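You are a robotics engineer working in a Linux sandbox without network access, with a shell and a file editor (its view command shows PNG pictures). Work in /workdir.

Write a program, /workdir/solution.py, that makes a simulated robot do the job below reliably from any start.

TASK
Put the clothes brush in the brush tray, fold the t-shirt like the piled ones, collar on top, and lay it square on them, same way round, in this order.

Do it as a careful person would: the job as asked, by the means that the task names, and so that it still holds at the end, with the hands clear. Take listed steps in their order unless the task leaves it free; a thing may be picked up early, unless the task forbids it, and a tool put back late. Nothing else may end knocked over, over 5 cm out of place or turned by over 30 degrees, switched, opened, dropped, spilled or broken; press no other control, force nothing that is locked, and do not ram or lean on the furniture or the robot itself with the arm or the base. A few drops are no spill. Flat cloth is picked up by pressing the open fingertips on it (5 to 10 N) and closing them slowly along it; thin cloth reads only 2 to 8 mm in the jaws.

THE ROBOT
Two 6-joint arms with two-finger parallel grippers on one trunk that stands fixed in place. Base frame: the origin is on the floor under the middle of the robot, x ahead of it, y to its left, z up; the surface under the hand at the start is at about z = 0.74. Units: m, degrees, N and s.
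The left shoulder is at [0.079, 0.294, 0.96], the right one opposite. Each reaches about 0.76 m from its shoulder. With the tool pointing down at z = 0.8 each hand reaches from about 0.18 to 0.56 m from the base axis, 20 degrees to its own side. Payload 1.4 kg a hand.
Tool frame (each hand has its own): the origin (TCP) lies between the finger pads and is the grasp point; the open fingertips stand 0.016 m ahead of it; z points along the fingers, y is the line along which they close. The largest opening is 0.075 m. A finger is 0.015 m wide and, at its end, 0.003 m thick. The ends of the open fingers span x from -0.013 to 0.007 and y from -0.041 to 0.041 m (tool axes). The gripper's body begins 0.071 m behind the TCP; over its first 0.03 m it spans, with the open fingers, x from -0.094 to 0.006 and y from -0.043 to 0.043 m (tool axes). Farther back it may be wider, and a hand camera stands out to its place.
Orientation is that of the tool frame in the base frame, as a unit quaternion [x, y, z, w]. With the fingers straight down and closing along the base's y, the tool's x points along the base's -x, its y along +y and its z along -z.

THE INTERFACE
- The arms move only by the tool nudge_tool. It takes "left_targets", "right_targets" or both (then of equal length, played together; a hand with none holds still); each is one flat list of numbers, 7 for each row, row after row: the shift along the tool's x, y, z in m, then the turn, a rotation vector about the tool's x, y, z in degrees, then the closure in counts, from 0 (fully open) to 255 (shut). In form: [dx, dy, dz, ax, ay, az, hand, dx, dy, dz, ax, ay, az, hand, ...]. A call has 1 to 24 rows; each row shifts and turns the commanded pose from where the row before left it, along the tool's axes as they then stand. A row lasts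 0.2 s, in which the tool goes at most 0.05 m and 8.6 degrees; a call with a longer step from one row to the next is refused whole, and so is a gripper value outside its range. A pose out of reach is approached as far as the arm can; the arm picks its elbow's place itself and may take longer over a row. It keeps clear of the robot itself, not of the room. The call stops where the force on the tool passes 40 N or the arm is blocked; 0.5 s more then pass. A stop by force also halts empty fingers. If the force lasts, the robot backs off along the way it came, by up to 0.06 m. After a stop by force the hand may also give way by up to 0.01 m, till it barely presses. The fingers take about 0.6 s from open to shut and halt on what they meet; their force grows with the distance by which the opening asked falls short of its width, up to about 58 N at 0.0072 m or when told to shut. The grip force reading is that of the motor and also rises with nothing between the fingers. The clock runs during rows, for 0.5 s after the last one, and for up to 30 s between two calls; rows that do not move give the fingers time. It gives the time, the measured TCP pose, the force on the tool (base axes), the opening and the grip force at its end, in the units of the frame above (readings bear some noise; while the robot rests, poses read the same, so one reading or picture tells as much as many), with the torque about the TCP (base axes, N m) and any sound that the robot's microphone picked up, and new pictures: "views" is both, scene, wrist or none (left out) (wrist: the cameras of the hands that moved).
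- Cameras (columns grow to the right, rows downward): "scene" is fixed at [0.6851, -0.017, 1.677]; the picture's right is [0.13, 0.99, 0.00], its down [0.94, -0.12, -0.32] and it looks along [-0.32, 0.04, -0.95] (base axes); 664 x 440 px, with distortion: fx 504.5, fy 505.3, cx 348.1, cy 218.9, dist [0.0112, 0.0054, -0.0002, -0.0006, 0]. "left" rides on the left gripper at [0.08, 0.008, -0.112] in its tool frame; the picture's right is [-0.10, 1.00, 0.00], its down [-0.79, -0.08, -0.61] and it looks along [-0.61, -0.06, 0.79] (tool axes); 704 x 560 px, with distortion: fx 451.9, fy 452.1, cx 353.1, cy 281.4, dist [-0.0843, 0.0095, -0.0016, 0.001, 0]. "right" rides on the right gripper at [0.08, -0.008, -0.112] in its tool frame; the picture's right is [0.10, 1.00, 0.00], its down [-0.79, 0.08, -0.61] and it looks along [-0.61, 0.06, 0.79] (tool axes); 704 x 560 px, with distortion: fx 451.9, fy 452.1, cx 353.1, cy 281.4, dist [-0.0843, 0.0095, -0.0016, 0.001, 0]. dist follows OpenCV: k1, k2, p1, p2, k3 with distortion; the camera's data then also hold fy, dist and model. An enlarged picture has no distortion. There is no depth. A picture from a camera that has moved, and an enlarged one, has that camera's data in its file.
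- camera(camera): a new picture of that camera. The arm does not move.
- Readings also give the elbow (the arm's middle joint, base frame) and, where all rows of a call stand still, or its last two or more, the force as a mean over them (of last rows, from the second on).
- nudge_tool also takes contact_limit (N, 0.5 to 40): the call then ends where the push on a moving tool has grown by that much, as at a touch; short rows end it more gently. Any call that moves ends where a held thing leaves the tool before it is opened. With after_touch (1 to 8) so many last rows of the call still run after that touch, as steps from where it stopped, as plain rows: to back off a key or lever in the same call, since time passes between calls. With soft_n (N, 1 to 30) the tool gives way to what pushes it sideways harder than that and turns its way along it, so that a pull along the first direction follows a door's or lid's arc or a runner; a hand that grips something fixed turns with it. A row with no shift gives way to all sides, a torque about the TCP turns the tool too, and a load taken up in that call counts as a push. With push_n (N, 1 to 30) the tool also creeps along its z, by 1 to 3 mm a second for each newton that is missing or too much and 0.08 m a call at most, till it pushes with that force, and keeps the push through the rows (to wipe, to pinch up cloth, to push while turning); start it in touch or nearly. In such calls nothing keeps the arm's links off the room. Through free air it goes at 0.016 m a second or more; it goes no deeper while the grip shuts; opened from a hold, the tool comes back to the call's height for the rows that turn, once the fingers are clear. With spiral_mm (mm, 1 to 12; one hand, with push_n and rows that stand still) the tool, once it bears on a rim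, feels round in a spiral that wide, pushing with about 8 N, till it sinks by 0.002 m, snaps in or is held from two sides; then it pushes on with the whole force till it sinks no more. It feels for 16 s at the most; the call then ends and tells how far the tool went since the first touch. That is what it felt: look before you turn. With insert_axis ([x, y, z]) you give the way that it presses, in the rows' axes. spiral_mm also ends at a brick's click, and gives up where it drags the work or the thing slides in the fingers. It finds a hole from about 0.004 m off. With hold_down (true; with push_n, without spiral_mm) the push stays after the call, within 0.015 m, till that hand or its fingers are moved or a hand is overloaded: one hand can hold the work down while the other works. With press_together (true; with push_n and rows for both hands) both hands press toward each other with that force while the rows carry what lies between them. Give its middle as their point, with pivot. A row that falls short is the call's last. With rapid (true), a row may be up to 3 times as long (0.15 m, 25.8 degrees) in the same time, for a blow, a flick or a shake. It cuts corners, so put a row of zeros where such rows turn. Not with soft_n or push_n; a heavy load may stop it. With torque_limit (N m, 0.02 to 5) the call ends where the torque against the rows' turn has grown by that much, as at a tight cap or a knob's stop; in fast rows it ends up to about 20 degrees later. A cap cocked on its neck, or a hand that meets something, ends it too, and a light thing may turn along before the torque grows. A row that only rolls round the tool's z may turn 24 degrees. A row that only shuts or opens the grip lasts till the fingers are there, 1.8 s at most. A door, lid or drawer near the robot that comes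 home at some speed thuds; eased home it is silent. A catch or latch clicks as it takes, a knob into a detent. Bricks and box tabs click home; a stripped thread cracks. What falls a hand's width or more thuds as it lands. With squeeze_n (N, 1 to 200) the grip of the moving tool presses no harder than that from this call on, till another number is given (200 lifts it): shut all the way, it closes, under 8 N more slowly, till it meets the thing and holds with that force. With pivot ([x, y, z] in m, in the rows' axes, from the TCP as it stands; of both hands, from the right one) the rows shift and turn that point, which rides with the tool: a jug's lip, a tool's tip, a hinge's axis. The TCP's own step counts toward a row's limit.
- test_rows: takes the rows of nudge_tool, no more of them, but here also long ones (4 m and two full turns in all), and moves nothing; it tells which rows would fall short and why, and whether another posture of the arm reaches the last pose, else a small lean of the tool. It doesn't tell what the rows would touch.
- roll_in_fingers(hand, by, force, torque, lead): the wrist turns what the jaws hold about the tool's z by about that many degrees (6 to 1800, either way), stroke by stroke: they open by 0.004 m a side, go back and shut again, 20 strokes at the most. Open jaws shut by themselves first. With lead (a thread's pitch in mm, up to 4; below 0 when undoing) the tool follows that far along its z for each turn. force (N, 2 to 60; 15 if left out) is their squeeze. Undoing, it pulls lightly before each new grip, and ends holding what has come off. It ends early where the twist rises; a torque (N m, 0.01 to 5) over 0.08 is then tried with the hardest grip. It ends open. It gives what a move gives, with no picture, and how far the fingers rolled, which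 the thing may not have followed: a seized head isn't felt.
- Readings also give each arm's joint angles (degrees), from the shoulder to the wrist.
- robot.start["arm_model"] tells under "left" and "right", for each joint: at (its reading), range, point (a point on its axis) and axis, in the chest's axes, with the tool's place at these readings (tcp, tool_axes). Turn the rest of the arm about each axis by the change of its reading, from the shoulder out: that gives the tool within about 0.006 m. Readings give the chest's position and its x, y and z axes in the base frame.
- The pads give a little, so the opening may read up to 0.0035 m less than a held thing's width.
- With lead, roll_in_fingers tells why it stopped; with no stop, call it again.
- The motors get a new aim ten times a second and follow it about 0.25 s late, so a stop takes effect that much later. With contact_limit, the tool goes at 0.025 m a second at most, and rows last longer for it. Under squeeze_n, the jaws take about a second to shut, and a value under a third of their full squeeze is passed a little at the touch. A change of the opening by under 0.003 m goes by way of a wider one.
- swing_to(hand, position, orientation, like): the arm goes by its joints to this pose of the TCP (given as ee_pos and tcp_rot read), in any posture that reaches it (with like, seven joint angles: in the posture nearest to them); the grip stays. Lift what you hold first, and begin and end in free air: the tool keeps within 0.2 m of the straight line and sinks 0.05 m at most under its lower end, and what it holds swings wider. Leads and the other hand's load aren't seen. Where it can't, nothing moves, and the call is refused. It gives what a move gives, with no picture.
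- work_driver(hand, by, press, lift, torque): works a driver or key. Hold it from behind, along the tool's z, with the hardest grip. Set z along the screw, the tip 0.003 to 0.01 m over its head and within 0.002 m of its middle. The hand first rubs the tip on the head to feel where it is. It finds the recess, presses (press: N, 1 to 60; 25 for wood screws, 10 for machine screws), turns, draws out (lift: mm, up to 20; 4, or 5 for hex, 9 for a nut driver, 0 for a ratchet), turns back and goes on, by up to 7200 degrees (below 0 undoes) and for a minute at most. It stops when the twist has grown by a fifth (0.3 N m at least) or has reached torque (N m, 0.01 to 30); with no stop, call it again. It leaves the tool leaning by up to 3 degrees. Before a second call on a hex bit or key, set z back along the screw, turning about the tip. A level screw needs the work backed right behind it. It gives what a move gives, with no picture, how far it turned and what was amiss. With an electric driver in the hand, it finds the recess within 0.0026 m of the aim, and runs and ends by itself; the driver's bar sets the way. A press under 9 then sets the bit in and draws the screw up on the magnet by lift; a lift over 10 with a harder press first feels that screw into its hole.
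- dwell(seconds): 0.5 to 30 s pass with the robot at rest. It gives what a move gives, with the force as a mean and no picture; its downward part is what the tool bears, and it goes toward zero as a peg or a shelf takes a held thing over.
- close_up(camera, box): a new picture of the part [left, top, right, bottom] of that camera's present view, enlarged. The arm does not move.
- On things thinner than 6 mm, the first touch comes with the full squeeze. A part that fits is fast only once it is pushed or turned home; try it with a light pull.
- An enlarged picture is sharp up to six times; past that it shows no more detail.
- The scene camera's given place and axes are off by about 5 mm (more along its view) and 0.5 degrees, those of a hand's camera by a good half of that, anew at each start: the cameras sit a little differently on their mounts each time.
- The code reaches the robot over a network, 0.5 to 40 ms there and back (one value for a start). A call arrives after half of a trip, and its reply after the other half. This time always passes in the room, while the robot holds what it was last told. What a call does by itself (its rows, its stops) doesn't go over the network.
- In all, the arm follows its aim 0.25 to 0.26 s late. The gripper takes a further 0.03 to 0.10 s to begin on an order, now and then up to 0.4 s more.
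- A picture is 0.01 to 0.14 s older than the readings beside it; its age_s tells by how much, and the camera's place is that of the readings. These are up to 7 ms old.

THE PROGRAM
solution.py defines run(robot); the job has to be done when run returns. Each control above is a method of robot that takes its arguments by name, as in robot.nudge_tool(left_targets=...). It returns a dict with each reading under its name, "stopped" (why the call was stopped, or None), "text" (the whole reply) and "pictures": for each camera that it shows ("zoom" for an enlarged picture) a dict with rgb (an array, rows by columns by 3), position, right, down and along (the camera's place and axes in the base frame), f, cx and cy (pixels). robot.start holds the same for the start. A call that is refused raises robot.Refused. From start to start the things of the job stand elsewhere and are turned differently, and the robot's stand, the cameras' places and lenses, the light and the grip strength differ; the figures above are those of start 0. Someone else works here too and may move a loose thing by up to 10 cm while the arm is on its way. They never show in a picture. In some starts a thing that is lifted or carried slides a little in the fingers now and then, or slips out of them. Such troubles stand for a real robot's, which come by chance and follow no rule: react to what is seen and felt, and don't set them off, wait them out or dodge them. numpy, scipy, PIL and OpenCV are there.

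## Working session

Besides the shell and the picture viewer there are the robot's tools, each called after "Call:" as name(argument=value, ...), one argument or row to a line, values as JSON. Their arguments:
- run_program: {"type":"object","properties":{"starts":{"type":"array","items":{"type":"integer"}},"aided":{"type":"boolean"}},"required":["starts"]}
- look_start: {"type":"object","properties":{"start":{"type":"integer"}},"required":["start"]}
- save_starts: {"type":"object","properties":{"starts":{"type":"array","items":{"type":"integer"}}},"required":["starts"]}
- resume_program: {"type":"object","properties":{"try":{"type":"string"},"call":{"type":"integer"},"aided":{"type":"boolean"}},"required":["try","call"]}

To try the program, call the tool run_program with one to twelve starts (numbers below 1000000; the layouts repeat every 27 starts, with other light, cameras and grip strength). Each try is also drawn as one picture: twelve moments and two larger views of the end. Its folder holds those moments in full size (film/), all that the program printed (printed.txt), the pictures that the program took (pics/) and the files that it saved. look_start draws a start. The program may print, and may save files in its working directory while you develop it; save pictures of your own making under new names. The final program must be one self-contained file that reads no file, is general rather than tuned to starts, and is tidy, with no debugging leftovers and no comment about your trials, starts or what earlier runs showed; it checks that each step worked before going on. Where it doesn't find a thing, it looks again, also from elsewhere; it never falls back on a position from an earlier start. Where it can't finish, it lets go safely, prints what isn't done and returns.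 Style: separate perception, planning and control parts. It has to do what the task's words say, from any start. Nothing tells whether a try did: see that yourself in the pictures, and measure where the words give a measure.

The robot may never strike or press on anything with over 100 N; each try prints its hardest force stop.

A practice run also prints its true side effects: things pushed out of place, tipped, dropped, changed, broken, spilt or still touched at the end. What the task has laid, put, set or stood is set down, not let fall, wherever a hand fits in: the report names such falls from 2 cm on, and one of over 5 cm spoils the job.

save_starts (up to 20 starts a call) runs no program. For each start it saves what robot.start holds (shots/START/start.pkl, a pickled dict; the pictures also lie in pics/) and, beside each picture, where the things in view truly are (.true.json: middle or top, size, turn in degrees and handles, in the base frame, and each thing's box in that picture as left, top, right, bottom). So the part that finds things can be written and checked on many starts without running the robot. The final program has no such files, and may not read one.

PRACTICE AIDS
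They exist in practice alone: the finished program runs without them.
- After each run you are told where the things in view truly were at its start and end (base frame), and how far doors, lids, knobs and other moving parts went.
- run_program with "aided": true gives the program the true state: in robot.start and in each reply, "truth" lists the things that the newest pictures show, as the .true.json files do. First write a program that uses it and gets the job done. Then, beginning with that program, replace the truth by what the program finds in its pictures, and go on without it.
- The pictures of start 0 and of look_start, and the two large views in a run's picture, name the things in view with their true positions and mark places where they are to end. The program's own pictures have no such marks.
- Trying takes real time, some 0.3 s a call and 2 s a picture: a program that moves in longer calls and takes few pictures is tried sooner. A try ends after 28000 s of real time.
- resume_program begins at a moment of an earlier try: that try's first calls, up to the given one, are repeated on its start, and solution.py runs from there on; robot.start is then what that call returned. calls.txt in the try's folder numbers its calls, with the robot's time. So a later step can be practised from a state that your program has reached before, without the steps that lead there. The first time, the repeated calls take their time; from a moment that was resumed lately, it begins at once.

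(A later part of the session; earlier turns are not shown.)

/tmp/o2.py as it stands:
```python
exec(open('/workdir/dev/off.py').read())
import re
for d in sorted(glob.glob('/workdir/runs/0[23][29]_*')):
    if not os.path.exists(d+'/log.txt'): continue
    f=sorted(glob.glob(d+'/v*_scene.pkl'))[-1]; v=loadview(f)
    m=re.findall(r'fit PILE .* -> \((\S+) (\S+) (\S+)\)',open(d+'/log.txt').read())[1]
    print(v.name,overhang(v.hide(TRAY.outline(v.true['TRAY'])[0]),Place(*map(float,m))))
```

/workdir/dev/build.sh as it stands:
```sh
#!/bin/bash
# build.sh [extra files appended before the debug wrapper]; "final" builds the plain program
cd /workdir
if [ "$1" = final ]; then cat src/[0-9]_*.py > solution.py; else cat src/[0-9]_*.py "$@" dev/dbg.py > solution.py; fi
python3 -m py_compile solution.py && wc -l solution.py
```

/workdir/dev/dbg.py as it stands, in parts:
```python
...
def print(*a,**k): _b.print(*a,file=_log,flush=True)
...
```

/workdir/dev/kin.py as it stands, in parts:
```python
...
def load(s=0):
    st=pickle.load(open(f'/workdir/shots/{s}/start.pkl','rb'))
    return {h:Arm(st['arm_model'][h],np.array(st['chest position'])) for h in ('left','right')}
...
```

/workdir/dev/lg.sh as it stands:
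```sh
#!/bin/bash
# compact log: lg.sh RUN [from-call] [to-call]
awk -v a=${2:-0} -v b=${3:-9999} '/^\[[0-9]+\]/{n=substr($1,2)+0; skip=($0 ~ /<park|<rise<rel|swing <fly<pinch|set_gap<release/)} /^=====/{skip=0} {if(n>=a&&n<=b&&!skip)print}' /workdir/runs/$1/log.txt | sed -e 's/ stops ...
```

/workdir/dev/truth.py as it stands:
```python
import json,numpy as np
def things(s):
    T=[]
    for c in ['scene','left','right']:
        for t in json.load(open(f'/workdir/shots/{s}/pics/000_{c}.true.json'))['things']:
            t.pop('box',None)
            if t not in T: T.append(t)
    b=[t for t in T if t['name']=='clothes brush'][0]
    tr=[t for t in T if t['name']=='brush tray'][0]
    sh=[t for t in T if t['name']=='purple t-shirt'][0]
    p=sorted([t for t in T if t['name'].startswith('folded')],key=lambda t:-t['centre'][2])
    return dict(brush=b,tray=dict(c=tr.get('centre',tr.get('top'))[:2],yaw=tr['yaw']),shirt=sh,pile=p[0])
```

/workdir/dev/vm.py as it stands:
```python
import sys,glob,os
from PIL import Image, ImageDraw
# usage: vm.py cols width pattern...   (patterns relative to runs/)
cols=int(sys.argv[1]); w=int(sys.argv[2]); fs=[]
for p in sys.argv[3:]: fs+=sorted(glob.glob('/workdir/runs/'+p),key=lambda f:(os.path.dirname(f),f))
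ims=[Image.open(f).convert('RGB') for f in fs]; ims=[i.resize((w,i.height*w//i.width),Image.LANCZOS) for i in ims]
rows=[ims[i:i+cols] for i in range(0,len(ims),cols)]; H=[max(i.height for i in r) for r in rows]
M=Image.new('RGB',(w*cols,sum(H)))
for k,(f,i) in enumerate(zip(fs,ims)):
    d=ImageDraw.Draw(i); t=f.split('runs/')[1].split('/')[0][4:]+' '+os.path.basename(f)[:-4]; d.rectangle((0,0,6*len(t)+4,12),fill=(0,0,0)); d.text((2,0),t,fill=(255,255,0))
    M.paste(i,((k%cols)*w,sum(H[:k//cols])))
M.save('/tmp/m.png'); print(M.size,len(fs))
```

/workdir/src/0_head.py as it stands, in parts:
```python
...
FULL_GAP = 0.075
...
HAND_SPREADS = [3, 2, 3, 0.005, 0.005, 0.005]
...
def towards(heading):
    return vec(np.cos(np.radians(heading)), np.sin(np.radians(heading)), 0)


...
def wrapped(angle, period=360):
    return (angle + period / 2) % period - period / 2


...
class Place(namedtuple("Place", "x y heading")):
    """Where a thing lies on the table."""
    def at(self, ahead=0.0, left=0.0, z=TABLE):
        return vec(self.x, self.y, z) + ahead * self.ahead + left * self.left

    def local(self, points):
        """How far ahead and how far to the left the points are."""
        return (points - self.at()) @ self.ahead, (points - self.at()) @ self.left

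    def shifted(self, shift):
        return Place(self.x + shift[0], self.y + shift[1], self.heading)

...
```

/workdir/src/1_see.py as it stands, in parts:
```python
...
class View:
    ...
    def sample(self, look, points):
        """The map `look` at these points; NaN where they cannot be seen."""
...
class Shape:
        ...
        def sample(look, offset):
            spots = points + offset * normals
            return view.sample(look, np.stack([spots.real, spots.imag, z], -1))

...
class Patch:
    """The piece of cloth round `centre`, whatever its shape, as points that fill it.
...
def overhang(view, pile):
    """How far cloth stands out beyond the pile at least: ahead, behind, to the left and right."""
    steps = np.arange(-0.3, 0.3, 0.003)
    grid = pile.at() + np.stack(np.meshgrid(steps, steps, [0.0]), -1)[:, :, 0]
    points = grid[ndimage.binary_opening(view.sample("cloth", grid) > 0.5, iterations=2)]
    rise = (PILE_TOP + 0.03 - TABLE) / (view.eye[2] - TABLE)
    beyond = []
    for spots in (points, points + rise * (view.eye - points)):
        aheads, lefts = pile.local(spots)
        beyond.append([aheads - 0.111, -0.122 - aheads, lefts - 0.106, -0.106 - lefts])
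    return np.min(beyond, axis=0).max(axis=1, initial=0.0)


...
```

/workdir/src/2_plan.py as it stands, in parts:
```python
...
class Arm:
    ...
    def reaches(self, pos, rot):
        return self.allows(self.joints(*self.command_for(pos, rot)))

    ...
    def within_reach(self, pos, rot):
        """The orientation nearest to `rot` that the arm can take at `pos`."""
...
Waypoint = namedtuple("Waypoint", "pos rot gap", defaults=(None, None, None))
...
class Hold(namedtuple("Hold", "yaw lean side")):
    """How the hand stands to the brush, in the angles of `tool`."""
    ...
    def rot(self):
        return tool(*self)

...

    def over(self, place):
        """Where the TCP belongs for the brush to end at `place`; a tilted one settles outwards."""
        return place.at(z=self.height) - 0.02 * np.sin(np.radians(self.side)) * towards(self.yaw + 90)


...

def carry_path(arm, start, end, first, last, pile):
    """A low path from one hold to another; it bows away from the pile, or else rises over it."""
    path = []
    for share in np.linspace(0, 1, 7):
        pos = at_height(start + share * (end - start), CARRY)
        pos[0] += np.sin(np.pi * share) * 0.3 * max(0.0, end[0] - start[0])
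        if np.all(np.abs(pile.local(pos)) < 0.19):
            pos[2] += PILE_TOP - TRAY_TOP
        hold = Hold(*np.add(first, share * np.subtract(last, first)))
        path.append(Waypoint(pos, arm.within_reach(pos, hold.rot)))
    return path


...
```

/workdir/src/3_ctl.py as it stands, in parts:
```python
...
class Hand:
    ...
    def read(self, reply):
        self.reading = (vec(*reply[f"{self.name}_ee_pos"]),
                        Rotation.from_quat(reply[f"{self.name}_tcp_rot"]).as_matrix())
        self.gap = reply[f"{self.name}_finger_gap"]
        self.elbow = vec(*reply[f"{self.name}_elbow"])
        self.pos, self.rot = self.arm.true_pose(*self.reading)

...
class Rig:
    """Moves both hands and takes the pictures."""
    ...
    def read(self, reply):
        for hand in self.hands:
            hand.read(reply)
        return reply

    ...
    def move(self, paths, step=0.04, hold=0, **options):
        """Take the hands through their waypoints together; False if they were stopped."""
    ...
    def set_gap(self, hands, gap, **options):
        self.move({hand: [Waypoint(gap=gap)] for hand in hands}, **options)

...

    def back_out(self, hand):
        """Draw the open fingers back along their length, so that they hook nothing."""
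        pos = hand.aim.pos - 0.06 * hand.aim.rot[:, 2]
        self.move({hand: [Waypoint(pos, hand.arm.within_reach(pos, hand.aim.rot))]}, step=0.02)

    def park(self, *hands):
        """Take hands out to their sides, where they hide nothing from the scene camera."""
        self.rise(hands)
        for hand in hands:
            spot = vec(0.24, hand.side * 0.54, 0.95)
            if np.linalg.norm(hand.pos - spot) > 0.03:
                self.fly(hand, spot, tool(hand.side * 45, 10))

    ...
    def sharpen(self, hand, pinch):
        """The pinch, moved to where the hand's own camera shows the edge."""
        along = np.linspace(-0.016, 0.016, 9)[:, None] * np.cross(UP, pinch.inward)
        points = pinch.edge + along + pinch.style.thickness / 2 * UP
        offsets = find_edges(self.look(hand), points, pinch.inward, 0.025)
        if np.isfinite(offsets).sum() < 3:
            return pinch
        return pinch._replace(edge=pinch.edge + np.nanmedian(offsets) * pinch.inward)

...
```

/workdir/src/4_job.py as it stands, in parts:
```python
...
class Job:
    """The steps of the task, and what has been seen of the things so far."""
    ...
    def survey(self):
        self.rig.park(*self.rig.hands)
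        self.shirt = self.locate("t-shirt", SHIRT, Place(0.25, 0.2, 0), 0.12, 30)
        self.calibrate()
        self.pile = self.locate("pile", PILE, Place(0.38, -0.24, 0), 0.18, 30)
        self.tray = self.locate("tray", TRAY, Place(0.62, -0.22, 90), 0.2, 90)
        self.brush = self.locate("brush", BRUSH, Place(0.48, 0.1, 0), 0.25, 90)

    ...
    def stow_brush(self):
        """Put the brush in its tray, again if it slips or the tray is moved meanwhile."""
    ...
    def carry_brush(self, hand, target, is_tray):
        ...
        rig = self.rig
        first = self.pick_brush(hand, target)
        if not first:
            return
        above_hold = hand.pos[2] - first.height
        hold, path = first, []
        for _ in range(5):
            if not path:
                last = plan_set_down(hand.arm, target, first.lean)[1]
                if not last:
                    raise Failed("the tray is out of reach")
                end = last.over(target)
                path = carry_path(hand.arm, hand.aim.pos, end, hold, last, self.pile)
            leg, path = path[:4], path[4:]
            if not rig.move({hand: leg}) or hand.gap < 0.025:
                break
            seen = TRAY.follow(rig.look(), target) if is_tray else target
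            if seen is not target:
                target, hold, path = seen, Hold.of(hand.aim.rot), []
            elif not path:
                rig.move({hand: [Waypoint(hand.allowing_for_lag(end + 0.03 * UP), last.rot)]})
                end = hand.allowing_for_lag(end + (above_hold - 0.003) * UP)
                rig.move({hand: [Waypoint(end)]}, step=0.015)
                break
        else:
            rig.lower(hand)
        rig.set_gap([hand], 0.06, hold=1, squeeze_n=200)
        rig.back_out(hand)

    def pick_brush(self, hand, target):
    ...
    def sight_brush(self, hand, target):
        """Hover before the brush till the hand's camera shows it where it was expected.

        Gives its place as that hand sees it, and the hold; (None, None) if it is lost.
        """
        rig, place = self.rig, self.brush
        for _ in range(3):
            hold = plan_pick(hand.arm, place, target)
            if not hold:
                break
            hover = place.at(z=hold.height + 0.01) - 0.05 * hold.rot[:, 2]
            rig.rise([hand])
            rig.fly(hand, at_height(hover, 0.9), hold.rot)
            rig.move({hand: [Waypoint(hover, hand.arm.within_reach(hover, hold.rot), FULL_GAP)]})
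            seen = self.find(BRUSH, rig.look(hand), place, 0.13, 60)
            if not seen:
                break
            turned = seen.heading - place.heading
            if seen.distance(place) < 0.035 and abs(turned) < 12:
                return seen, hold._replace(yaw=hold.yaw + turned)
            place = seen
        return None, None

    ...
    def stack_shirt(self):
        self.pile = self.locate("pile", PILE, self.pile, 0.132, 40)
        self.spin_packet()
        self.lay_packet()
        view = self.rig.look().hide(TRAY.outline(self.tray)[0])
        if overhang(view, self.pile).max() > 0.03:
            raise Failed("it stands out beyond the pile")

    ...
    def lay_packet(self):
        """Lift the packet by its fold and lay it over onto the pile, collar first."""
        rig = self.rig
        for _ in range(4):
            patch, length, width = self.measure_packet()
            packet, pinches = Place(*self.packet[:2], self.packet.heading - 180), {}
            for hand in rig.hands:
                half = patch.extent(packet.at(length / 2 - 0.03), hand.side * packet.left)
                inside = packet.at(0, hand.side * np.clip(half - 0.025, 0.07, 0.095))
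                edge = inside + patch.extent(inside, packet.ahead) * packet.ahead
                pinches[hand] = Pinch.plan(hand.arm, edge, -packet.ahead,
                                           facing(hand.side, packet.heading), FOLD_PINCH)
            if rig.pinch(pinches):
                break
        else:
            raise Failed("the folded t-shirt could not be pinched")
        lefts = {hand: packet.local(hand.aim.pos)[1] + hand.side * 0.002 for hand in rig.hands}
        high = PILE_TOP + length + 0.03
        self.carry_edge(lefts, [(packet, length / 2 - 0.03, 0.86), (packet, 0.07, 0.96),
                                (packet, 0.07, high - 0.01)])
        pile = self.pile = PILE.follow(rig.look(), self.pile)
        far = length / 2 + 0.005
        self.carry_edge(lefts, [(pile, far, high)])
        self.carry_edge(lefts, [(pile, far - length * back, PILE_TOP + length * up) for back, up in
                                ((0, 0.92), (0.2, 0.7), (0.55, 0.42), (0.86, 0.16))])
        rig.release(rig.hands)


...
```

```bash
cd /workdir; python3 - <<'E'
def sub(p,a,b):
    s=open(p).read(); assert s.count(a)==1,(p,a,s.count(a)); open(p,'w').write(s.replace(a,b))
p='src/3_ctl.py'; s=open(p).read()
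old=s[s.index('    def back_out('):s.index('    def park(')]
sub(p,old,'''    def unhand(self, hand):
        """Let go of the brush and draw the fingers back along their length.

        On the way, the lower finger of a tilted hand stands the brush up on its bristles.
        """
        self.set_gap([hand], 0.05, hold=1, squeeze_n=200)
        _, closing, along = hand.aim.rot.T
        aside = hand.aim.pos + 0.05 * closing[2] * closing
        gap = min(0.06 + 0.025 * abs(closing[2]), FULL_GAP)
        for pos, step in ((aside, 0.005), (aside - 0.06 * along, 0.02)):
            self.move({hand: [Waypoint(pos, hand.arm.within_reach(pos, hand.aim.rot), gap)]}, step)

''')
sub(p,'pinch.inward, 0.025)','pinch.inward, 0.035)')
p='src/4_job.py'
sub(p,'''        rig.set_gap([hand], 0.06, hold=1, squeeze_n=200)
        rig.back_out(hand)
''','''        rig.unhand(hand)
''')
sub(p,'''                return seen, hold._replace(yaw=hold.yaw + turned)
''','''                # This slanting view tells small shifts along the brush poorly.
                doubt = np.clip(place.local(seen.at())[0], -0.014, 0.014) * place.ahead
                return seen.shifted(-doubt), hold._replace(yaw=hold.yaw + turned)
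''')
sub(p,'.max() > 0.03:','.max() > 0.035:')
sub(p,'far = length / 2 + 0.005','far = length / 2 + 0.003')
p='src/1_see.py'
sub(p,'''    steps = np.arange(-0.3, 0.3, 0.003)
    grid = pile.at() + np.stack(np.meshgrid(steps, steps, [0.0]), -1)[:, :, 0]
    points = grid[ndimage.binary_opening(view.sample("cloth", grid) > 0.5, iterations=2)]
''','''    points = Patch([view], pile.at()).points
''')
E
python3 /tmp/o2.py; dev/build.sh; python3 dev/mock.py | tail -3
cat > /tmp/x_brush.py <<'E'
def experiment(robot):
    job=Job(robot); job.survey(); job.stow_brush()
E
dev/build.sh /tmp/x_brush.py
```

```text
029_start10/v118_scene [0.003 0.007 0.01  0.   ]
029_start13/v130_scene [0.    0.027 0.    0.   ]
029_start17/v151_scene [0.004 0.009 0.014 0.023]
029_start18/v130_scene [0.024 0.    0.022 0.01 ]
029_start22/v148_scene [0.004 0.021 0.    0.003]
029_start4/v121_scene [0.002 0.    0.012 0.   ]
032_start18/v127_scene [0.02  0.    0.017 0.002]
032_start19/v127_scene [0.01  0.001 0.012 0.001]
032_start20/v121_scene [0.006 0.    0.002 0.009]
032_start24/v129_scene [0.015 0.    0.    0.   ]
032_start31/v131_scene [0.006 0.    0.024 0.   ]
032_start43/v153_scene [0.022 0.    0.023 0.022]
032_start6/v140_scene [0.004 0.001 0.021 0.   ]
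032_start70/v161_scene [0.003 0.002 0.001 0.002]
032_start71/v163_scene [0.023 0.    0.02  0.016]
1347 solution.py
1349 solution.pyTraceback (most recent call last):
  File "/workdir/dev/mock.py", line 6, in <module>
    pics=[pickle.load(open(R+'025_start0/v003_scene.pkl','rb'))['picture']]+[loadpic(R+f) for f in ('009_start0/pics/017_scene.png','009_start0/pics/026_scene.png','009_start0/pics/035_scene.png','013_start0/pics/046_scene.png','013_start0/pics/056_scene.png','018_start0/pics/068_scene.png','019_start0/pics/084_scene.png','020_start0/pics/086_scene.png','020_start0/pics/098_scene.png')]
                                                                             ~~~~~~~^^^^^
  File "/workdir/dev/view.py", line 4, in loadpic
    p={k:(np.array(v) if isinstance(v,list) else v) for k,v in json.load(open(f[:-4]+'.json')).items()}
                                                                         ~~~~^^^^^^^^^^^^^^^^
FileNotFoundError: [Errno 2] No such file or directory: '/workdir/runs/009_start0/pics/017_scene.json'
```

Call:
run_program(
  starts=[4,31,58,10,23,24,70,20,19],
  aided=true,
)

```text
start 4: the program ran to its end; ended at 52 s after 51 calls; force stops 0; side effects: none; picture: runs/033_start4/film.png
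truly, at the start (base frame, m): clothes brush middle [0.52, 0.09, 0.761], turned -25.0 degrees; brush tray top [0.721, -0.203, 0.744], turned -82.0 degrees; purple t-shirt middle [0.519, 0.19, 0.742], its own corners (two of the hem, then the upper outer ends) [[0.259, 0.008, 0.742], [0.259, 0.372, 0.743], [0.646, 0.465, 0.743], [0.646, -0.085, 0.743]], the middle of its top edge [0.743, 0.19, 0.742], 100% lying open; folded purple t-shirt middle [0.378, -0.247, 0.792], turned -90.0 degrees; folded purple t-shirt middle [0.378, -0.246, 0.771], turned -88.0 degrees; folded purple t-shirt middle [0.382, -0.253, 0.75], turned -91.0 degrees
truly, at the end (base frame, m): clothes brush middle [0.732, -0.197, 0.761], turned -69.0 degrees; brush tray top [0.72, -0.203, 0.744], turned -82.0 degrees; purple t-shirt middle [0.519, 0.19, 0.742], its own corners (two of the hem, then the upper outer ends) [[0.259, 0.008, 0.742], [0.259, 0.372, 0.742], [0.646, 0.465, 0.742], [0.646, -0.085, 0.742]], the middle of its top edge [0.743, 0.19, 0.742], 100% lying open; folded purple t-shirt middle [0.378, -0.247, 0.792], turned -90.0 degrees; folded purple t-shirt middle [0.378, -0.246, 0.771], turned -88.0 degrees; folded purple t-shirt middle [0.382, -0.253, 0.75], turned -91.0 degrees

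start 31: the program ran to its end; ended at 39 s after 39 calls; force stops 0; side effects: none; picture: runs/033_start31/film.png
truly, at the start (base frame, m): clothes brush middle [0.52, 0.09, 0.761], turned -25.0 degrees; brush tray top [0.721, -0.203, 0.744], turned -82.0 degrees; purple t-shirt middle [0.519, 0.19, 0.742], its own corners (two of the hem, then the upper outer ends) [[0.259, 0.008, 0.742], [0.259, 0.372, 0.743], [0.646, 0.465, 0.743], [0.646, -0.085, 0.743]], the middle of its top edge [0.743, 0.19, 0.742], 100% lying open; folded purple t-shirt middle [0.378, -0.247, 0.792], turned -90.0 degrees; folded purple t-shirt middle [0.378, -0.246, 0.771], turned -88.0 degrees; folded purple t-shirt middle [0.382, -0.253, 0.75], turned -91.0 degrees
truly, at the end (base frame, m): clothes brush middle [0.732, -0.215, 0.765], turned 98.0 degrees; brush tray top [0.72, -0.203, 0.744], turned -82.0 degrees; purple t-shirt middle [0.519, 0.19, 0.742], its own corners (two of the hem, then the upper outer ends) [[0.259, 0.008, 0.742], [0.259, 0.372, 0.743], [0.646, 0.465, 0.742], [0.646, -0.085, 0.742]], the middle of its top edge [0.743, 0.19, 0.742], 100% lying open; folded purple t-shirt middle [0.378, -0.247, 0.792], turned -90.0 degrees; folded purple t-shirt middle [0.378, -0.246, 0.771], turned -88.0 degrees; folded purple t-shirt middle [0.382, -0.253, 0.75], turned -91.0 degrees

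start 58: the program ran to its end; ended at 36 s after 39 calls; force stops 0; side effects: none; picture: runs/033_start58/film.png
truly, at the start (base frame, m): clothes brush middle [0.52, 0.09, 0.761], turned -25.0 degrees; brush tray top [0.721, -0.203, 0.744], turned -82.0 degrees; purple t-shirt middle [0.519, 0.19, 0.742], its own corners (two of the hem, then the upper outer ends) [[0.259, 0.008, 0.742], [0.259, 0.372, 0.743], [0.646, 0.465, 0.743], [0.646, -0.085, 0.743]], the middle of its top edge [0.743, 0.19, 0.742], 100% lying open; folded purple t-shirt middle [0.378, -0.247, 0.792], turned -90.0 degrees; folded purple t-shirt middle [0.378, -0.246, 0.771], turned -88.0 degrees; folded purple t-shirt middle [0.382, -0.253, 0.75], turned -91.0 degrees
truly, at the end (base frame, m): clothes brush middle [0.731, -0.209, 0.761], turned 82.0 degrees; brush tray top [0.72, -0.203, 0.744], turned -82.0 degrees; purple t-shirt middle [0.519, 0.19, 0.742], its own corners (two of the hem, then the upper outer ends) [[0.259, 0.008, 0.742], [0.259, 0.372, 0.742], [0.646, 0.465, 0.742], [0.646, -0.085, 0.742]], the middle of its top edge [0.743, 0.19, 0.742], 100% lying open; folded purple t-shirt middle [0.378, -0.247, 0.792], turned -90.0 degrees; folded purple t-shirt middle [0.378, -0.246, 0.771], turned -88.0 degrees; folded purple t-shirt middle [0.382, -0.253, 0.75], turned -91.0 degrees

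start 10: the program ran to its end; ended at 38 s after 39 calls; force stops 0; side effects: none; picture: runs/033_start10/film.png
truly, at the start (base frame, m): clothes brush middle [0.47, 0.09, 0.761], turned -25.0 degrees; brush tray top [0.685, -0.241, 0.744], turned -52.0 degrees; purple t-shirt middle [0.469, 0.19, 0.742], its own corners (two of the hem, then the upper outer ends) [[0.209, 0.008, 0.742], [0.209, 0.372, 0.743], [0.596, 0.465, 0.743], [0.596, -0.085, 0.743]], the middle of its top edge [0.693, 0.19, 0.742], 100% lying open; folded purple t-shirt middle [0.333, -0.254, 0.792], turned -89.0 degrees; folded purple t-shirt middle [0.334, -0.252, 0.771], turned -88.0 degrees; folded purple t-shirt middle [0.337, -0.259, 0.75], turned -90.0 degrees; brush tray middle [0.685, -0.241, 0.752], turned -52.0 degrees
truly, at the end (base frame, m): clothes brush middle [0.681, -0.239, 0.761], turned -51.0 degrees; brush tray top [0.685, -0.241, 0.744], turned -52.0 degrees; purple t-shirt middle [0.468, 0.188, 0.742], its own corners (two of the hem, then the upper outer ends) [[0.209, 0.008, 0.742], [0.211, 0.372, 0.742], [0.596, 0.461, 0.742], [0.592, -0.087, 0.742]], the middle of its top edge [0.691, 0.186, 0.742], 100% lying open; folded purple t-shirt middle [0.333, -0.254, 0.792], turned -89.0 degrees; folded purple t-shirt middle [0.334, -0.252, 0.771], turned -88.0 degrees; folded purple t-shirt middle [0.337, -0.259, 0.75], turned -90.0 degrees

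start 23: the program ran to its end; ended at 35 s after 39 calls; force stops 0; side effects: none; picture: runs/033_start23/film.png
truly, at the start (base frame, m): clothes brush middle [0.472, 0.038, 0.761], turned -12.0 degrees; brush tray top [0.662, -0.302, 0.744], turned -90.0 degrees; purple t-shirt middle [0.469, 0.14, 0.742], its own corners (two of the hem, then the upper outer ends) [[0.209, -0.042, 0.742], [0.209, 0.322, 0.743], [0.596, 0.415, 0.743], [0.596, -0.135, 0.743]], the middle of its top edge [0.693, 0.14, 0.742], 100% lying open; folded purple t-shirt middle [0.334, -0.242, 0.792], turned -88.0 degrees; folded purple t-shirt middle [0.336, -0.239, 0.771], turned -87.0 degrees; folded purple t-shirt middle [0.339, -0.247, 0.75], turned -90.0 degrees
truly, at the end (base frame, m): clothes brush middle [0.665, -0.307, 0.761], turned -88.0 degrees; brush tray top [0.662, -0.302, 0.744], turned -90.0 degrees; purple t-shirt middle [0.469, 0.14, 0.742], its own corners (two of the hem, then the upper outer ends) [[0.209, -0.042, 0.742], [0.209, 0.322, 0.743], [0.596, 0.415, 0.742], [0.596, -0.135, 0.743]], the middle of its top edge [0.693, 0.14, 0.742], 100% lying open; folded purple t-shirt middle [0.334, -0.242, 0.792], turned -88.0 degrees; folded purple t-shirt middle [0.336, -0.239, 0.771], turned -87.0 degrees; folded purple t-shirt middle [0.339, -0.247, 0.75], turned -90.0 degrees

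start 24: the program ran to its end; ended at 34 s after 39 calls; force stops 0; side effects: none; picture: runs/033_start24/film.png
truly, at the start (base frame, m): clothes brush middle [0.52, 0.09, 0.761], turned -25.0 degrees; brush tray top [0.629, -0.244, 0.744], turned -82.0 degrees; purple t-shirt middle [0.519, 0.19, 0.742], its own corners (two of the hem, then the upper outer ends) [[0.259, 0.008, 0.742], [0.259, 0.372, 0.743], [0.646, 0.465, 0.743], [0.646, -0.085, 0.743]], the middle of its top edge [0.743, 0.19, 0.742], 100% lying open; folded purple t-shirt middle [0.384, -0.266, 0.792], turned -90.0 degrees; folded purple t-shirt middle [0.384, -0.264, 0.771], turned -89.0 degrees; folded purple t-shirt middle [0.387, -0.272, 0.75], turned -91.0 degrees; brush tray middle [0.629, -0.244, 0.752], turned -82.0 degrees
truly, at the end (base frame, m): clothes brush middle [0.624, -0.233, 0.761], turned -82.0 degrees; brush tray top [0.629, -0.244, 0.744], turned -82.0 degrees; purple t-shirt middle [0.519, 0.19, 0.742], its own corners (two of the hem, then the upper outer ends) [[0.259, 0.008, 0.742], [0.259, 0.372, 0.742], [0.646, 0.464, 0.742], [0.646, -0.084, 0.742]], the middle of its top edge [0.743, 0.19, 0.742], 100% lying open; folded purple t-shirt middle [0.384, -0.266, 0.792], turned -90.0 degrees; folded purple t-shirt middle [0.384, -0.264, 0.771], turned -89.0 degrees; folded purple t-shirt middle [0.387, -0.272, 0.75], turned -91.0 degrees

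start 70: the program ran to its end; ended at 37 s after 39 calls; force stops 0; side effects: none; picture: runs/033_start70/film.png
truly, at the start (base frame, m): clothes brush middle [0.47, 0.037, 0.761], turned -14.0 degrees; brush tray top [0.659, -0.282, 0.744], turned -106.0 degrees; purple t-shirt middle [0.469, 0.14, 0.742], its own corners (two of the hem, then the upper outer ends) [[0.209, -0.042, 0.742], [0.209, 0.322, 0.743], [0.596, 0.415, 0.743], [0.596, -0.135, 0.743]], the middle of its top edge [0.693, 0.14, 0.742], 100% lying open; folded purple t-shirt middle [0.331, -0.314, 0.792], turned -88.0 degrees; folded purple t-shirt middle [0.332, -0.312, 0.771], turned -87.0 degrees; folded purple t-shirt middle [0.336, -0.319, 0.75], turned -90.0 degrees; brush tray middle [0.659, -0.282, 0.752], turned -106.0 degrees
truly, at the end (base frame, m): clothes brush middle [0.656, -0.275, 0.761], turned 75.0 degrees; brush tray top [0.659, -0.282, 0.744], turned -106.0 degrees; purple t-shirt middle [0.469, 0.14, 0.742], its own corners (two of the hem, then the upper outer ends) [[0.209, -0.042, 0.742], [0.209, 0.322, 0.742], [0.596, 0.415, 0.742], [0.596, -0.135, 0.742]], the middle of its top edge [0.693, 0.14, 0.742], 100% lying open; folded purple t-shirt middle [0.331, -0.314, 0.792], turned -88.0 degrees; folded purple t-shirt middle [0.332, -0.312, 0.771], turned -87.0 degrees; folded purple t-shirt middle [0.336, -0.319, 0.75], turned -90.0 degrees

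start 20: the program ran to its end; ended at 36 s after 39 calls; force stops 0; side effects: none; picture: runs/033_start20/film.png
truly, at the start (base frame, m): clothes brush middle [0.52, 0.09, 0.761], turned -25.0 degrees; brush tray top [0.643, -0.305, 0.744], turned -102.0 degrees; purple t-shirt middle [0.519, 0.19, 0.742], its own corners (two of the hem, then the upper outer ends) [[0.259, 0.008, 0.742], [0.259, 0.372, 0.743], [0.646, 0.465, 0.743], [0.646, -0.085, 0.743]], the middle of its top edge [0.743, 0.19, 0.742], 100% lying open; folded purple t-shirt middle [0.375, -0.238, 0.792], turned -89.0 degrees; folded purple t-shirt middle [0.376, -0.235, 0.771], turned -87.0 degrees; folded purple t-shirt middle [0.38, -0.243, 0.75], turned -90.0 degrees; brush tray middle [0.643, -0.305, 0.752], turned -102.0 degrees
truly, at the end (base frame, m): clothes brush middle [0.649, -0.302, 0.761], turned 78.0 degrees; brush tray top [0.643, -0.305, 0.744], turned -102.0 degrees; purple t-shirt middle [0.519, 0.19, 0.742], its own corners (two of the hem, then the upper outer ends) [[0.259, 0.008, 0.742], [0.259, 0.372, 0.742], [0.646, 0.465, 0.742], [0.646, -0.085, 0.742]], the middle of its top edge [0.743, 0.19, 0.742], 100% lying open; folded purple t-shirt middle [0.375, -0.238, 0.792], turned -89.0 degrees; folded purple t-shirt middle [0.376, -0.235, 0.771], turned -87.0 degrees; folded purple t-shirt middle [0.38, -0.243, 0.75], turned -90.0 degrees

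start 19: the program ran to its end; ended at 35 s after 39 calls; force stops 0; side effects: none; picture: runs/033_start19/film.png
truly, at the start (base frame, m): clothes brush middle [0.47, 0.09, 0.761], turned -25.0 degrees; brush tray top [0.588, -0.279, 0.744], turned -65.0 degrees; purple t-shirt middle [0.469, 0.19, 0.742], its own corners (two of the hem, then the upper outer ends) [[0.209, 0.008, 0.742], [0.209, 0.372, 0.743], [0.596, 0.465, 0.743], [0.596, -0.085, 0.743]], the middle of its top edge [0.693, 0.19, 0.742], 100% lying open; folded purple t-shirt middle [0.326, -0.256, 0.792], turned -90.0 degrees; folded purple t-shirt middle [0.327, -0.255, 0.771], turned -89.0 degrees; folded purple t-shirt middle [0.33, -0.263, 0.75], turned -91.0 degrees
truly, at the end (base frame, m): clothes brush middle [0.588, -0.27, 0.761], turned -64.0 degrees; brush tray top [0.588, -0.279, 0.744], turned -65.0 degrees; purple t-shirt middle [0.469, 0.189, 0.742], its own corners (two of the hem, then the upper outer ends) [[0.209, 0.007, 0.742], [0.21, 0.372, 0.742], [0.596, 0.463, 0.742], [0.596, -0.085, 0.742]], the middle of its top edge [0.692, 0.189, 0.742], 100% lying open; folded purple t-shirt middle [0.326, -0.256, 0.792], turned -90.0 degrees; folded purple t-shirt middle [0.327, -0.255, 0.771], turned -89.0 degrees; folded purple t-shirt middle [0.33, -0.263, 0.75], turned -91.0 degrees
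```

```bash
cd /workdir; dev/lg.sh 033_start31 22 39 | grep -v -E "t-shirt|fit TRAY" | cut -c1-160; echo; dev/lg.sh 033_start4 22 52 | grep -E "TRUE clo|stopped|unhand" | cut -c1-160; dev/lg.sh 033_start58 22 52 | grep -E "TRUE clo|stopped" | cut -c1-160;  python3 dev/vm.py 3 560 '033_start31/v030*.jpg' '033_start31/v039*.jpg' '033_start58/v039*.jpg'
```

```text
[22] swing <fly<sight_brush<pick_brush t=17.2  
r [0.515 0.072 0.903] e[1 1 3] a2 F[-7 -5 -1] gap 0.0751
[23] nudge <sight_brush<pick_brush<carry_brush t=18.2  
r [0.508 0.067 0.838] e[-6 -4  1] a2 F[-1 -1  2] gap 0.0751
[24] cam right <sight_brush<pick_brush<carry_brush
fit BRUSH (0.521 0.086 -25.0) -> (0.525 0.089 -25.6) 0.99
[25] nudge <pick_brush<carry_brush<stow_brush t=19.5  
r [0.524 0.091 0.779] e[-3 -2  0] a1 F[-7 -6  1] gap 0.0644
[26] nudge <set_gap<pick_brush<carry_brush t=21.9  
r [0.528 0.095 0.781] e[0 1 2] a1 F[ 0 -2  2] gap 0.0452
[27] nudge <carry_brush<stow_brush<experiment t=26.5  
r [ 0.667 -0.06   0.825] e[-4 -1  0] a2 F[1 1 2] gap 0.0452
[28] cam scene <carry_brush<stow_brush<experiment
TRUE clothes brush {m: [0.679, -0.049, 0.816], 'yaw': -153.0, 'tilt': 52}
[29] nudge <carry_brush<stow_brush<experiment t=30.5  
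r [ 0.701 -0.212  0.817] e[-5 -1 -8] a2 F[ 9  1 -3] gap 0.0452
[30] cam scene <carry_brush<stow_brush<experiment
TRUE clothes brush {m: [0.711, -0.218, 0.799], 'yaw': 100.0, 'tilt': 55}
TRUE brush tray {m: [0.72, -0.203, 0.752], 'yaw': -82.0, 'tilt': 0}
[31] nudge <carry_brush<stow_brush<experiment t=31.3  
r [ 0.709 -0.21   0.822] e[-1  0  1] a1 F[-11  -1   1] gap 0.0452
[32] nudge <carry_brush<stow_brush<experiment t=32.4  
r [ 0.705 -0.211  0.784] e[-2  0  3] a1 F[-1 -1  2] gap 0.0452
[33] nudge <set_gap<unhand<carry_brush t=33.5  
r [ 0.706 -0.211  0.783] e[-1 -1  2] a1 F[-6  0  2] gap 0.0502
[34] nudge <unhand<carry_brush<stow_brush t=35.3  
r [ 0.733 -0.208  0.804] e[ 2 -1  5] a1 F[-11  -1   2] gap 0.0744
[35] nudge <unhand<carry_brush<stow_brush t=36.4  
r [ 0.694 -0.212  0.842] e[-2  0 -4] a1 F[ 8  1 -2] gap 0.0744
[38] cam scene <locate<stow_brush<experiment
TRUE clothes brush {m: [0.732, -0.215, 0.765], 'yaw': 98.0, 'tilt': 80}
[39] cam scene <locate<stow_brush<experiment
fit BRUSH (0.520 -0.060 0.0) -> (0.731 -0.218 -80.8) 0.52

[27] nudge <carry_brush<stow_brush<experiment t=25.1  stopped in row 8 (right hand): the held thing left the tool; the commanded pose is now the measured one
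r [0.563 0.057 0.822] e[-108  114   -3] a103 F[ 7  6 -1] gap 0.0272 stopped in row 8 (right hand): the held thing left the tool; the commanded pose is now the m
[28] nudge <set_gap<unhand<carry_brush t=26.2  
[29] nudge <unhand<carry_brush<stow_brush t=28.0  
[30] nudge <unhand<carry_brush<stow_brush t=29.1  
TRUE clothes brush {m: [0.52, 0.094, 0.761], 'yaw': -21.0, 'tilt': 0}
TRUE clothes brush {m: [0.667, -0.057, 0.807], 'yaw': -44.0, 'tilt': 10}
TRUE clothes brush {m: [0.701, -0.206, 0.796], 'yaw': -70.0, 'tilt': 16}
[45] nudge <set_gap<unhand<carry_brush t=46.2  
[46] nudge <unhand<carry_brush<stow_brush t=48.0  
[47] nudge <unhand<carry_brush<stow_brush t=49.3  
TRUE clothes brush {m: [0.732, -0.197, 0.761], 'yaw': -69.0, 'tilt': 0}
TRUE clothes brush {m: [0.673, -0.061, 0.808], 'yaw': 31.0, 'tilt': 24}
TRUE clothes brush {m: [0.71, -0.214, 0.801], 'yaw': 84.0, 'tilt': 43}
TRUE clothes brush {m: [0.731, -0.209, 0.761], 'yaw': 82.0, 'tilt': 0}
(1680, 371) 3
```

View /tmp/m.png

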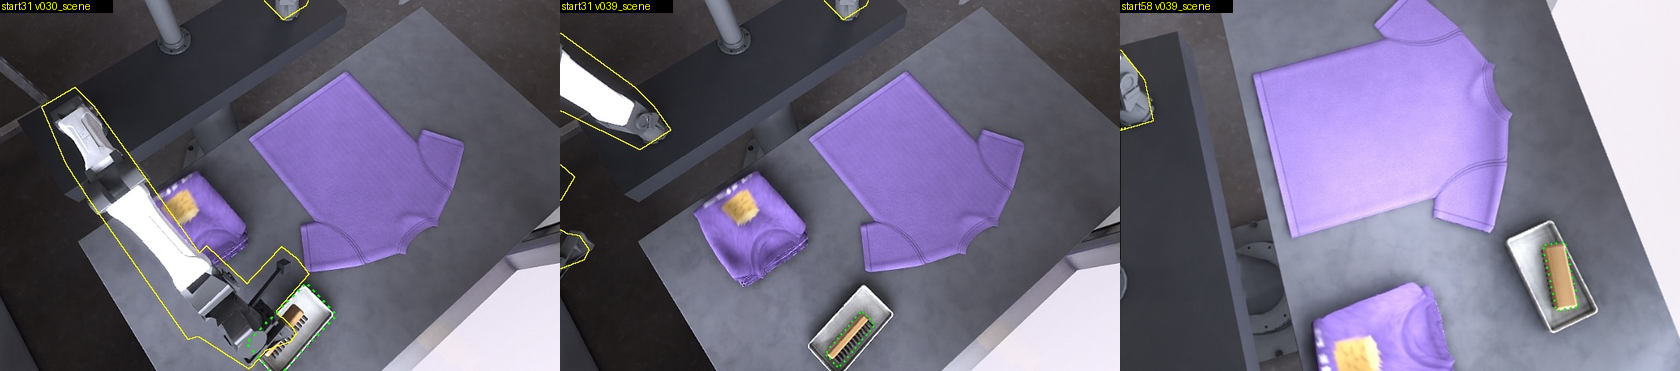

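```bash
cd /workdir; python3 - <<'E'
def sub(p,a,b):
    s=open(p).read(); assert s.count(a)==1,(p,a,s.count(a)); open(p,'w').write(s.replace(a,b))
p='src/2_plan.py'; s=open(p).read()
old=s[s.index('    def over(self, place):'):s.index('def carry_path(')]
sub(p,old,'''    def over(self, place, first):
        """Where the TCP belongs for the brush, picked up with `first`, to settle at `place`."""
        roll = np.radians(self.side - first.side)
        return place.at(z=self.height) - 0.02 * np.sin(roll) * towards(self.yaw + 90)


def possible_hold(arm, place, yaw, lean, sides):
    """The hold at `place` with the first of these sideways tilts that the arm can take, or None."""
    for side in sides:
        hold = Hold(wrapped(yaw), lean, side)
        if all(arm.reaches(place.at(z=hold.height + lift), hold.rot) for lift in (0, 0.05)):
            return hold
    return None


def plan_set_down(arm, target, first):
    """Cost and hold for laying a brush, picked up with `first`, lengthwise and upright at `target`."""
    sides = sorted(range(-48, 49, 4), key=lambda side: abs(side - first.side / 2))
    options = []
    for flip, askew, pitch in itertools.product((0, 180), (0, -10, 10), (0, -8, 8)):
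        hold = possible_hold(arm, target, target.heading + flip + askew, first.lean + pitch, sides)
        if hold:
            options.append(((hold.side - first.side) ** 2 / 15 + hold.side ** 2 / 60
                            + 0.7 * abs(askew) + abs(pitch), hold))
    return min(options, default=(np.inf, None))


def plan_pick(arm, brush, target):
    """The hold for picking the brush up that suits the target too; None if there is none."""
    sides = sorted(range(-20, 21, 4), key=abs)
    options = []
    for lean, flip in itertools.product((0, 10, 20, 30), (0, 180)):
        hold = possible_hold(arm, brush, brush.heading + flip, lean, sides)
        cost = plan_set_down(arm, target, hold)[0] if hold else np.inf
        if np.isfinite(cost):
            options.append((cost + hold.side ** 2 / 15 + 0.1 * lean, hold))
    return min(options, default=(np.inf, None))[1]


''')
p='src/4_job.py'
sub(p,'plan_set_down(hand.arm, target, first.lean)[1]','plan_set_down(hand.arm, target, first)[1]')
sub(p,'last.over(target)','last.over(target, first)')
E
cat > /tmp/r.py <<'E'
exec(open('/workdir/dev/off.py').read())
st=pickle.load(open('/workdir/shots/0/start.pkl','rb'))
class R: start=st
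rig=Rig(R); rng=np.random.default_rng(0)
for s in range(27):
    t=things(s); b=Place(*t['brush']['centre'][:2],t['brush']['yaw']); tr=Place(*t['tray']['c'],t['tray']['yaw']); o=''
    for k in range(3):
        rig.right.arm.errors=rng.normal(size=6)*HAND_SPREADS*(k>0)
        t0=time.time(); h=plan_pick(rig.right.arm,b,tr); dt=time.time()-t0
        if not h: o+=' | none'; continue
        c,l=plan_set_down(rig.right.arm,tr,h)
        o+=' | %s %s a%d r%d'%(np.round(h).astype(int),np.round(l).astype(int),round(wrapped(l.yaw-tr.heading,180)),l.side-h.side)
    print(s,o,'%.1fs'%dt)
E
python3 /tmp/r.py
```

```text
0  | [155   0 -20] [ 72   0 -24] a0 r-4 | [155   0 -20] [ 72   0 -20] a0 r0 | none 0.0s
1  | [161   0 -12] [ 82   0 -20] a0 r-8 | [-19  20   8] [-98  20  16] a0 r8 | [161   0 -12] [ 82   0 -20] a0 r-8 0.1s
2  | [-25  30   8] [-92  30   8] a0 r0 | [155   0  -4] [88  0 -4] a0 r0 | [-25  30   4] [-92  30   4] a0 r0 0.1s
3  | [155   0 -20] [ 94   0 -20] a0 r0 | [155   0 -20] [ 94   0 -20] a0 r0 | [155   0 -16] [ 94   0 -16] a0 r0 0.2s
4  | [-25  30  16] [-72  30  36] a10 r20 | [155   0 -20] [ 98   0 -40] a0 r-20 | [-25  30  20] [-72  30  40] a10 r20 0.1s
5  | [ 2 30 12] [-88  30  16] a10 r4 | [ 2 30 12] [-88  30  16] a10 r4 | [ 2 30 16] [-88  30  16] a10 r0 0.0s
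6  | [155   0  -4] [99  0 -4] a0 r0 | [-25  20   0] [-81  20   0] a0 r0 | [155   0   0] [99  0  0] a0 r0 0.1s
7  | [-12  30  16] [49 38 -4] a-10 r-20 | [-12  30  12] [49 38  0] a-10 r-12 | none 0.0s
8  | [ 0 30  0] [ 71  38 -12] a-10 r-12 | [ 0 10 16] [-99  10  24] a0 r8 | [ 0 10 16] [-99  10  24] a0 r8 0.1s
9  | [-23  30   0] [-54  30   0] a0 r0 | [-23  20   0] [-54  20   0] a0 r0 | [157   0  -4] [126   0  -4] a0 r0 0.2s
10  | [-25  30   8] [-52  30  20] a0 r12 | [-25  30  12] [-52  38  20] a0 r8 | [-25  30   4] [-42  30  12] a10 r8 0.3s
11  | [-26  30   8] [72 30  0] a0 r-8 | [154   0  -8] [72  0 -8] a0 r0 | [-26  30   8] [72 30  4] a0 r-4 0.2s
12  | [155   0 -20] [ 90   0 -12] a0 r8 | [-25  30  16] [-90  30  16] a0 r0 | [-25  30  20] [-90  30  16] a0 r-4 0.1s
13  | [155   0  -4] [115   0  -4] a0 r0 | [-25  20   0] [-65  20   0] a0 r0 | [155   0  -4] [115   0  -4] a0 r0 0.2s
14  | [ 5 30  8] [-72  30   4] a0 r-4 | [ 5 30 12] [-72  30   8] a0 r-4 | [ 5 30 12] [-72  30   8] a0 r-4 0.1s
15  | [155   0 -20] [ 85   0 -12] a0 r8 | [-25  30  16] [85 30  4] a0 r-12 | [-25  20  20] [-85  20   8] a10 r-12 0.1s
16  | [-14  30   0] [ 74  30 -16] a0 r-16 | [-14  10  12] [-106   10   24] a0 r12 | [-14   0  16] [-106    0   20] a0 r4 0.2s
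17  | [-25   0  12] [-93   0  20] a0 r8 | [-25   0   8] [-93   0  16] a0 r8 | [155   0  -8] [ 97   0 -20] a10 r-12 0.2s
18  | [155   0 -20] [ 79   0 -20] a0 r0 | [-25  30  16] [-91  30  16] a10 r0 | [155   0 -20] [ 79   0 -20] a0 r0 0.1s
19  | [-25  30   8] [-65  30   4] a0 r-4 | [155   0  -4] [115   0  -4] a0 r0 | [155   0  -4] [115   0  -4] a0 r0 0.1s
20  | [155   0 -20] [ 78   0 -20] a0 r0 | [155   0 -20] [ 78   0 -20] a0 r0 | [-25  30  12] [-92  30  16] a10 r4 0.1s
21  | [-9 30 16] [-83  30   8] a0 r-8 | [-9 30 20] [-83  30   8] a0 r-12 | [-9 30 16] [-83  30   8] a0 r-8 0.0s
22  | [-13  20  16] [-89  20  20] a10 r4 | [-13  20  20] [-89  20  24] a10 r4 | [-13  30  12] [-89  22  20] a10 r8 0.1s
23  | [-12   0  16] [-90   0  24] a0 r8 | [-12  10  12] [-90  10  28] a0 r16 | [-12  10  12] [-90  10  28] a0 r16 0.1s
24  | [-25  30  16] [-82  30  16] a0 r0 | [-25  30  16] [-82  30  16] a0 r0 | [-25  30  12] [-82  30  12] a0 r0 0.1s
25  | [-7 30 16] [-96  30  20] a0 r4 | [-7 30 20] [-96  30  20] a0 r0 | [-7 30 20] [-96  30  24] a0 r4 0.0s
26  | [155   0 -20] [ 87   0 -12] a0 r8 | [-25  30  20] [-93  30  12] a0 r-8 | [-25  30  16] [-93  30  12] a0 r-4 0.1s
```

```bash
cd /workdir; python3 - <<'E'
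def sub(p,a,b):
    s=open(p).read(); assert s.count(a)==1,(p,a,s.count(a)); open(p,'w').write(s.replace(a,b))
p='src/2_plan.py'
sub(p,'''    for lean, flip in itertools.product((0, 10, 20, 30), (0, 180)):
        hold = possible_hold(arm, brush, brush.heading + flip, lean, sides)
''','''    for lean, flip, askew in itertools.product((0, 10, 20, 30), (0, 180), (0, -12, 12)):
        hold = possible_hold(arm, brush, brush.heading + flip + askew, lean, sides)
''')
sub(p,'cost + hold.side ** 2 / 15 + 0.1 * lean, hold','cost + hold.side ** 2 / 15 + 1.5 * abs(askew) + 0.1 * lean, hold')
E
cat > /tmp/r2.py <<'E'
exec(open('/workdir/dev/off.py').read())
st=pickle.load(open('/workdir/shots/0/start.pkl','rb'))
class R: start=st
rig=Rig(R); rng=np.random.default_rng(0)
for s in (0,3,4,7,12,15,18,20,21,25,26):
    t=things(s); b=Place(*t['brush']['centre'][:2],t['brush']['yaw']); tr=Place(*t['tray']['c'],t['tray']['yaw']); o=''
    for k in range(12):
        rig.right.arm.errors=rng.normal(size=6)*HAND_SPREADS*(k>0)
        t0=time.time(); h=plan_pick(rig.right.arm,b,tr); dt=time.time()-t0
        if not h: o+=' none'; continue
        c,l=plan_set_down(rig.right.arm,tr,h)
        o+=' %d/%d/%d'%(round(wrapped(h.yaw-b.heading,180)),h.side,l.side-h.side)
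    print(s,b,o,'%.1fs'%dt)
E
python3 /tmp/r2.py
```

```text
0 (0.470 0.140 -25.0)  0/-20/-4 0/-20/0 none 0/-20/0 0/-20/0 12/16/-16 0/-20/-4 0/-16/0 0/-16/0 12/20/4 0/-20/-4 0/-16/-4 0.5s
3 (0.470 0.140 -25.0)  0/-20/0 0/-20/0 0/20/4 0/-20/0 0/16/8 0/20/4 none 0/-16/0 0/-20/0 12/20/8 0/-16/0 none 0.0s
4 (0.520 0.090 -25.0)  0/16/20 0/16/24 0/20/20 0/20/20 0/16/16 0/20/16 0/-20/-20 0/20/20 0/20/12 0/20/20 0/-20/-16 0/20/16 0.5s
7 (0.517 0.097 -12.0)  0/16/-20 0/16/-20 0/16/-24 none 0/8/-4 0/16/-24 0/12/-12 12/16/-24 0/16/-20 0/4/-8 0/12/-12 0/16/-20 0.2s
12 (0.470 0.140 -25.0)  0/-20/8 0/20/-4 0/16/0 0/-20/8 0/-16/8 12/20/0 0/-16/8 0/16/0 0/-20/8 0/-16/8 0/12/-4 0/12/-4 0.3s
15 (0.470 0.140 -25.0)  0/-20/8 0/16/-12 0/16/-8 0/20/-12 0/20/-8 0/16/-8 0/12/-8 0/20/-12 0/-20/8 0/-20/8 0/20/-4 0/20/-4 0.1s
18 (0.470 0.140 -25.0)  0/-20/0 0/16/0 0/-16/0 0/-20/4 0/20/0 12/20/0 0/20/-4 0/20/0 0/16/0 0/20/0 0/-20/0 12/20/4 0.1s
20 (0.520 0.090 -25.0)  0/-20/0 0/16/8 0/12/4 0/20/8 0/16/8 0/16/0 0/16/4 0/16/8 0/-20/0 0/16/0 0/16/8 0/16/8 0.3s
21 (0.468 0.157 -9.0)  0/16/-8 0/20/-12 0/20/-12 0/16/-8 0/20/-12 0/16/-8 0/20/-12 0/16/-8 0/20/-12 12/20/-12 0/12/-8 0/20/-12 0.1s
25 (0.522 0.094 -7.0)  0/16/4 0/12/4 0/20/4 0/12/8 0/12/4 0/12/8 0/12/4 0/12/8 0/16/4 none 0/12/8 0/16/4 0.2s
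26 (0.470 0.140 -25.0)  0/-20/8 none 0/20/-8 0/20/-8 0/20/-4 0/-16/8 0/16/-8 0/-20/8 12/20/-4 0/-20/8 0/20/-8 0/16/-4 0.2s
```

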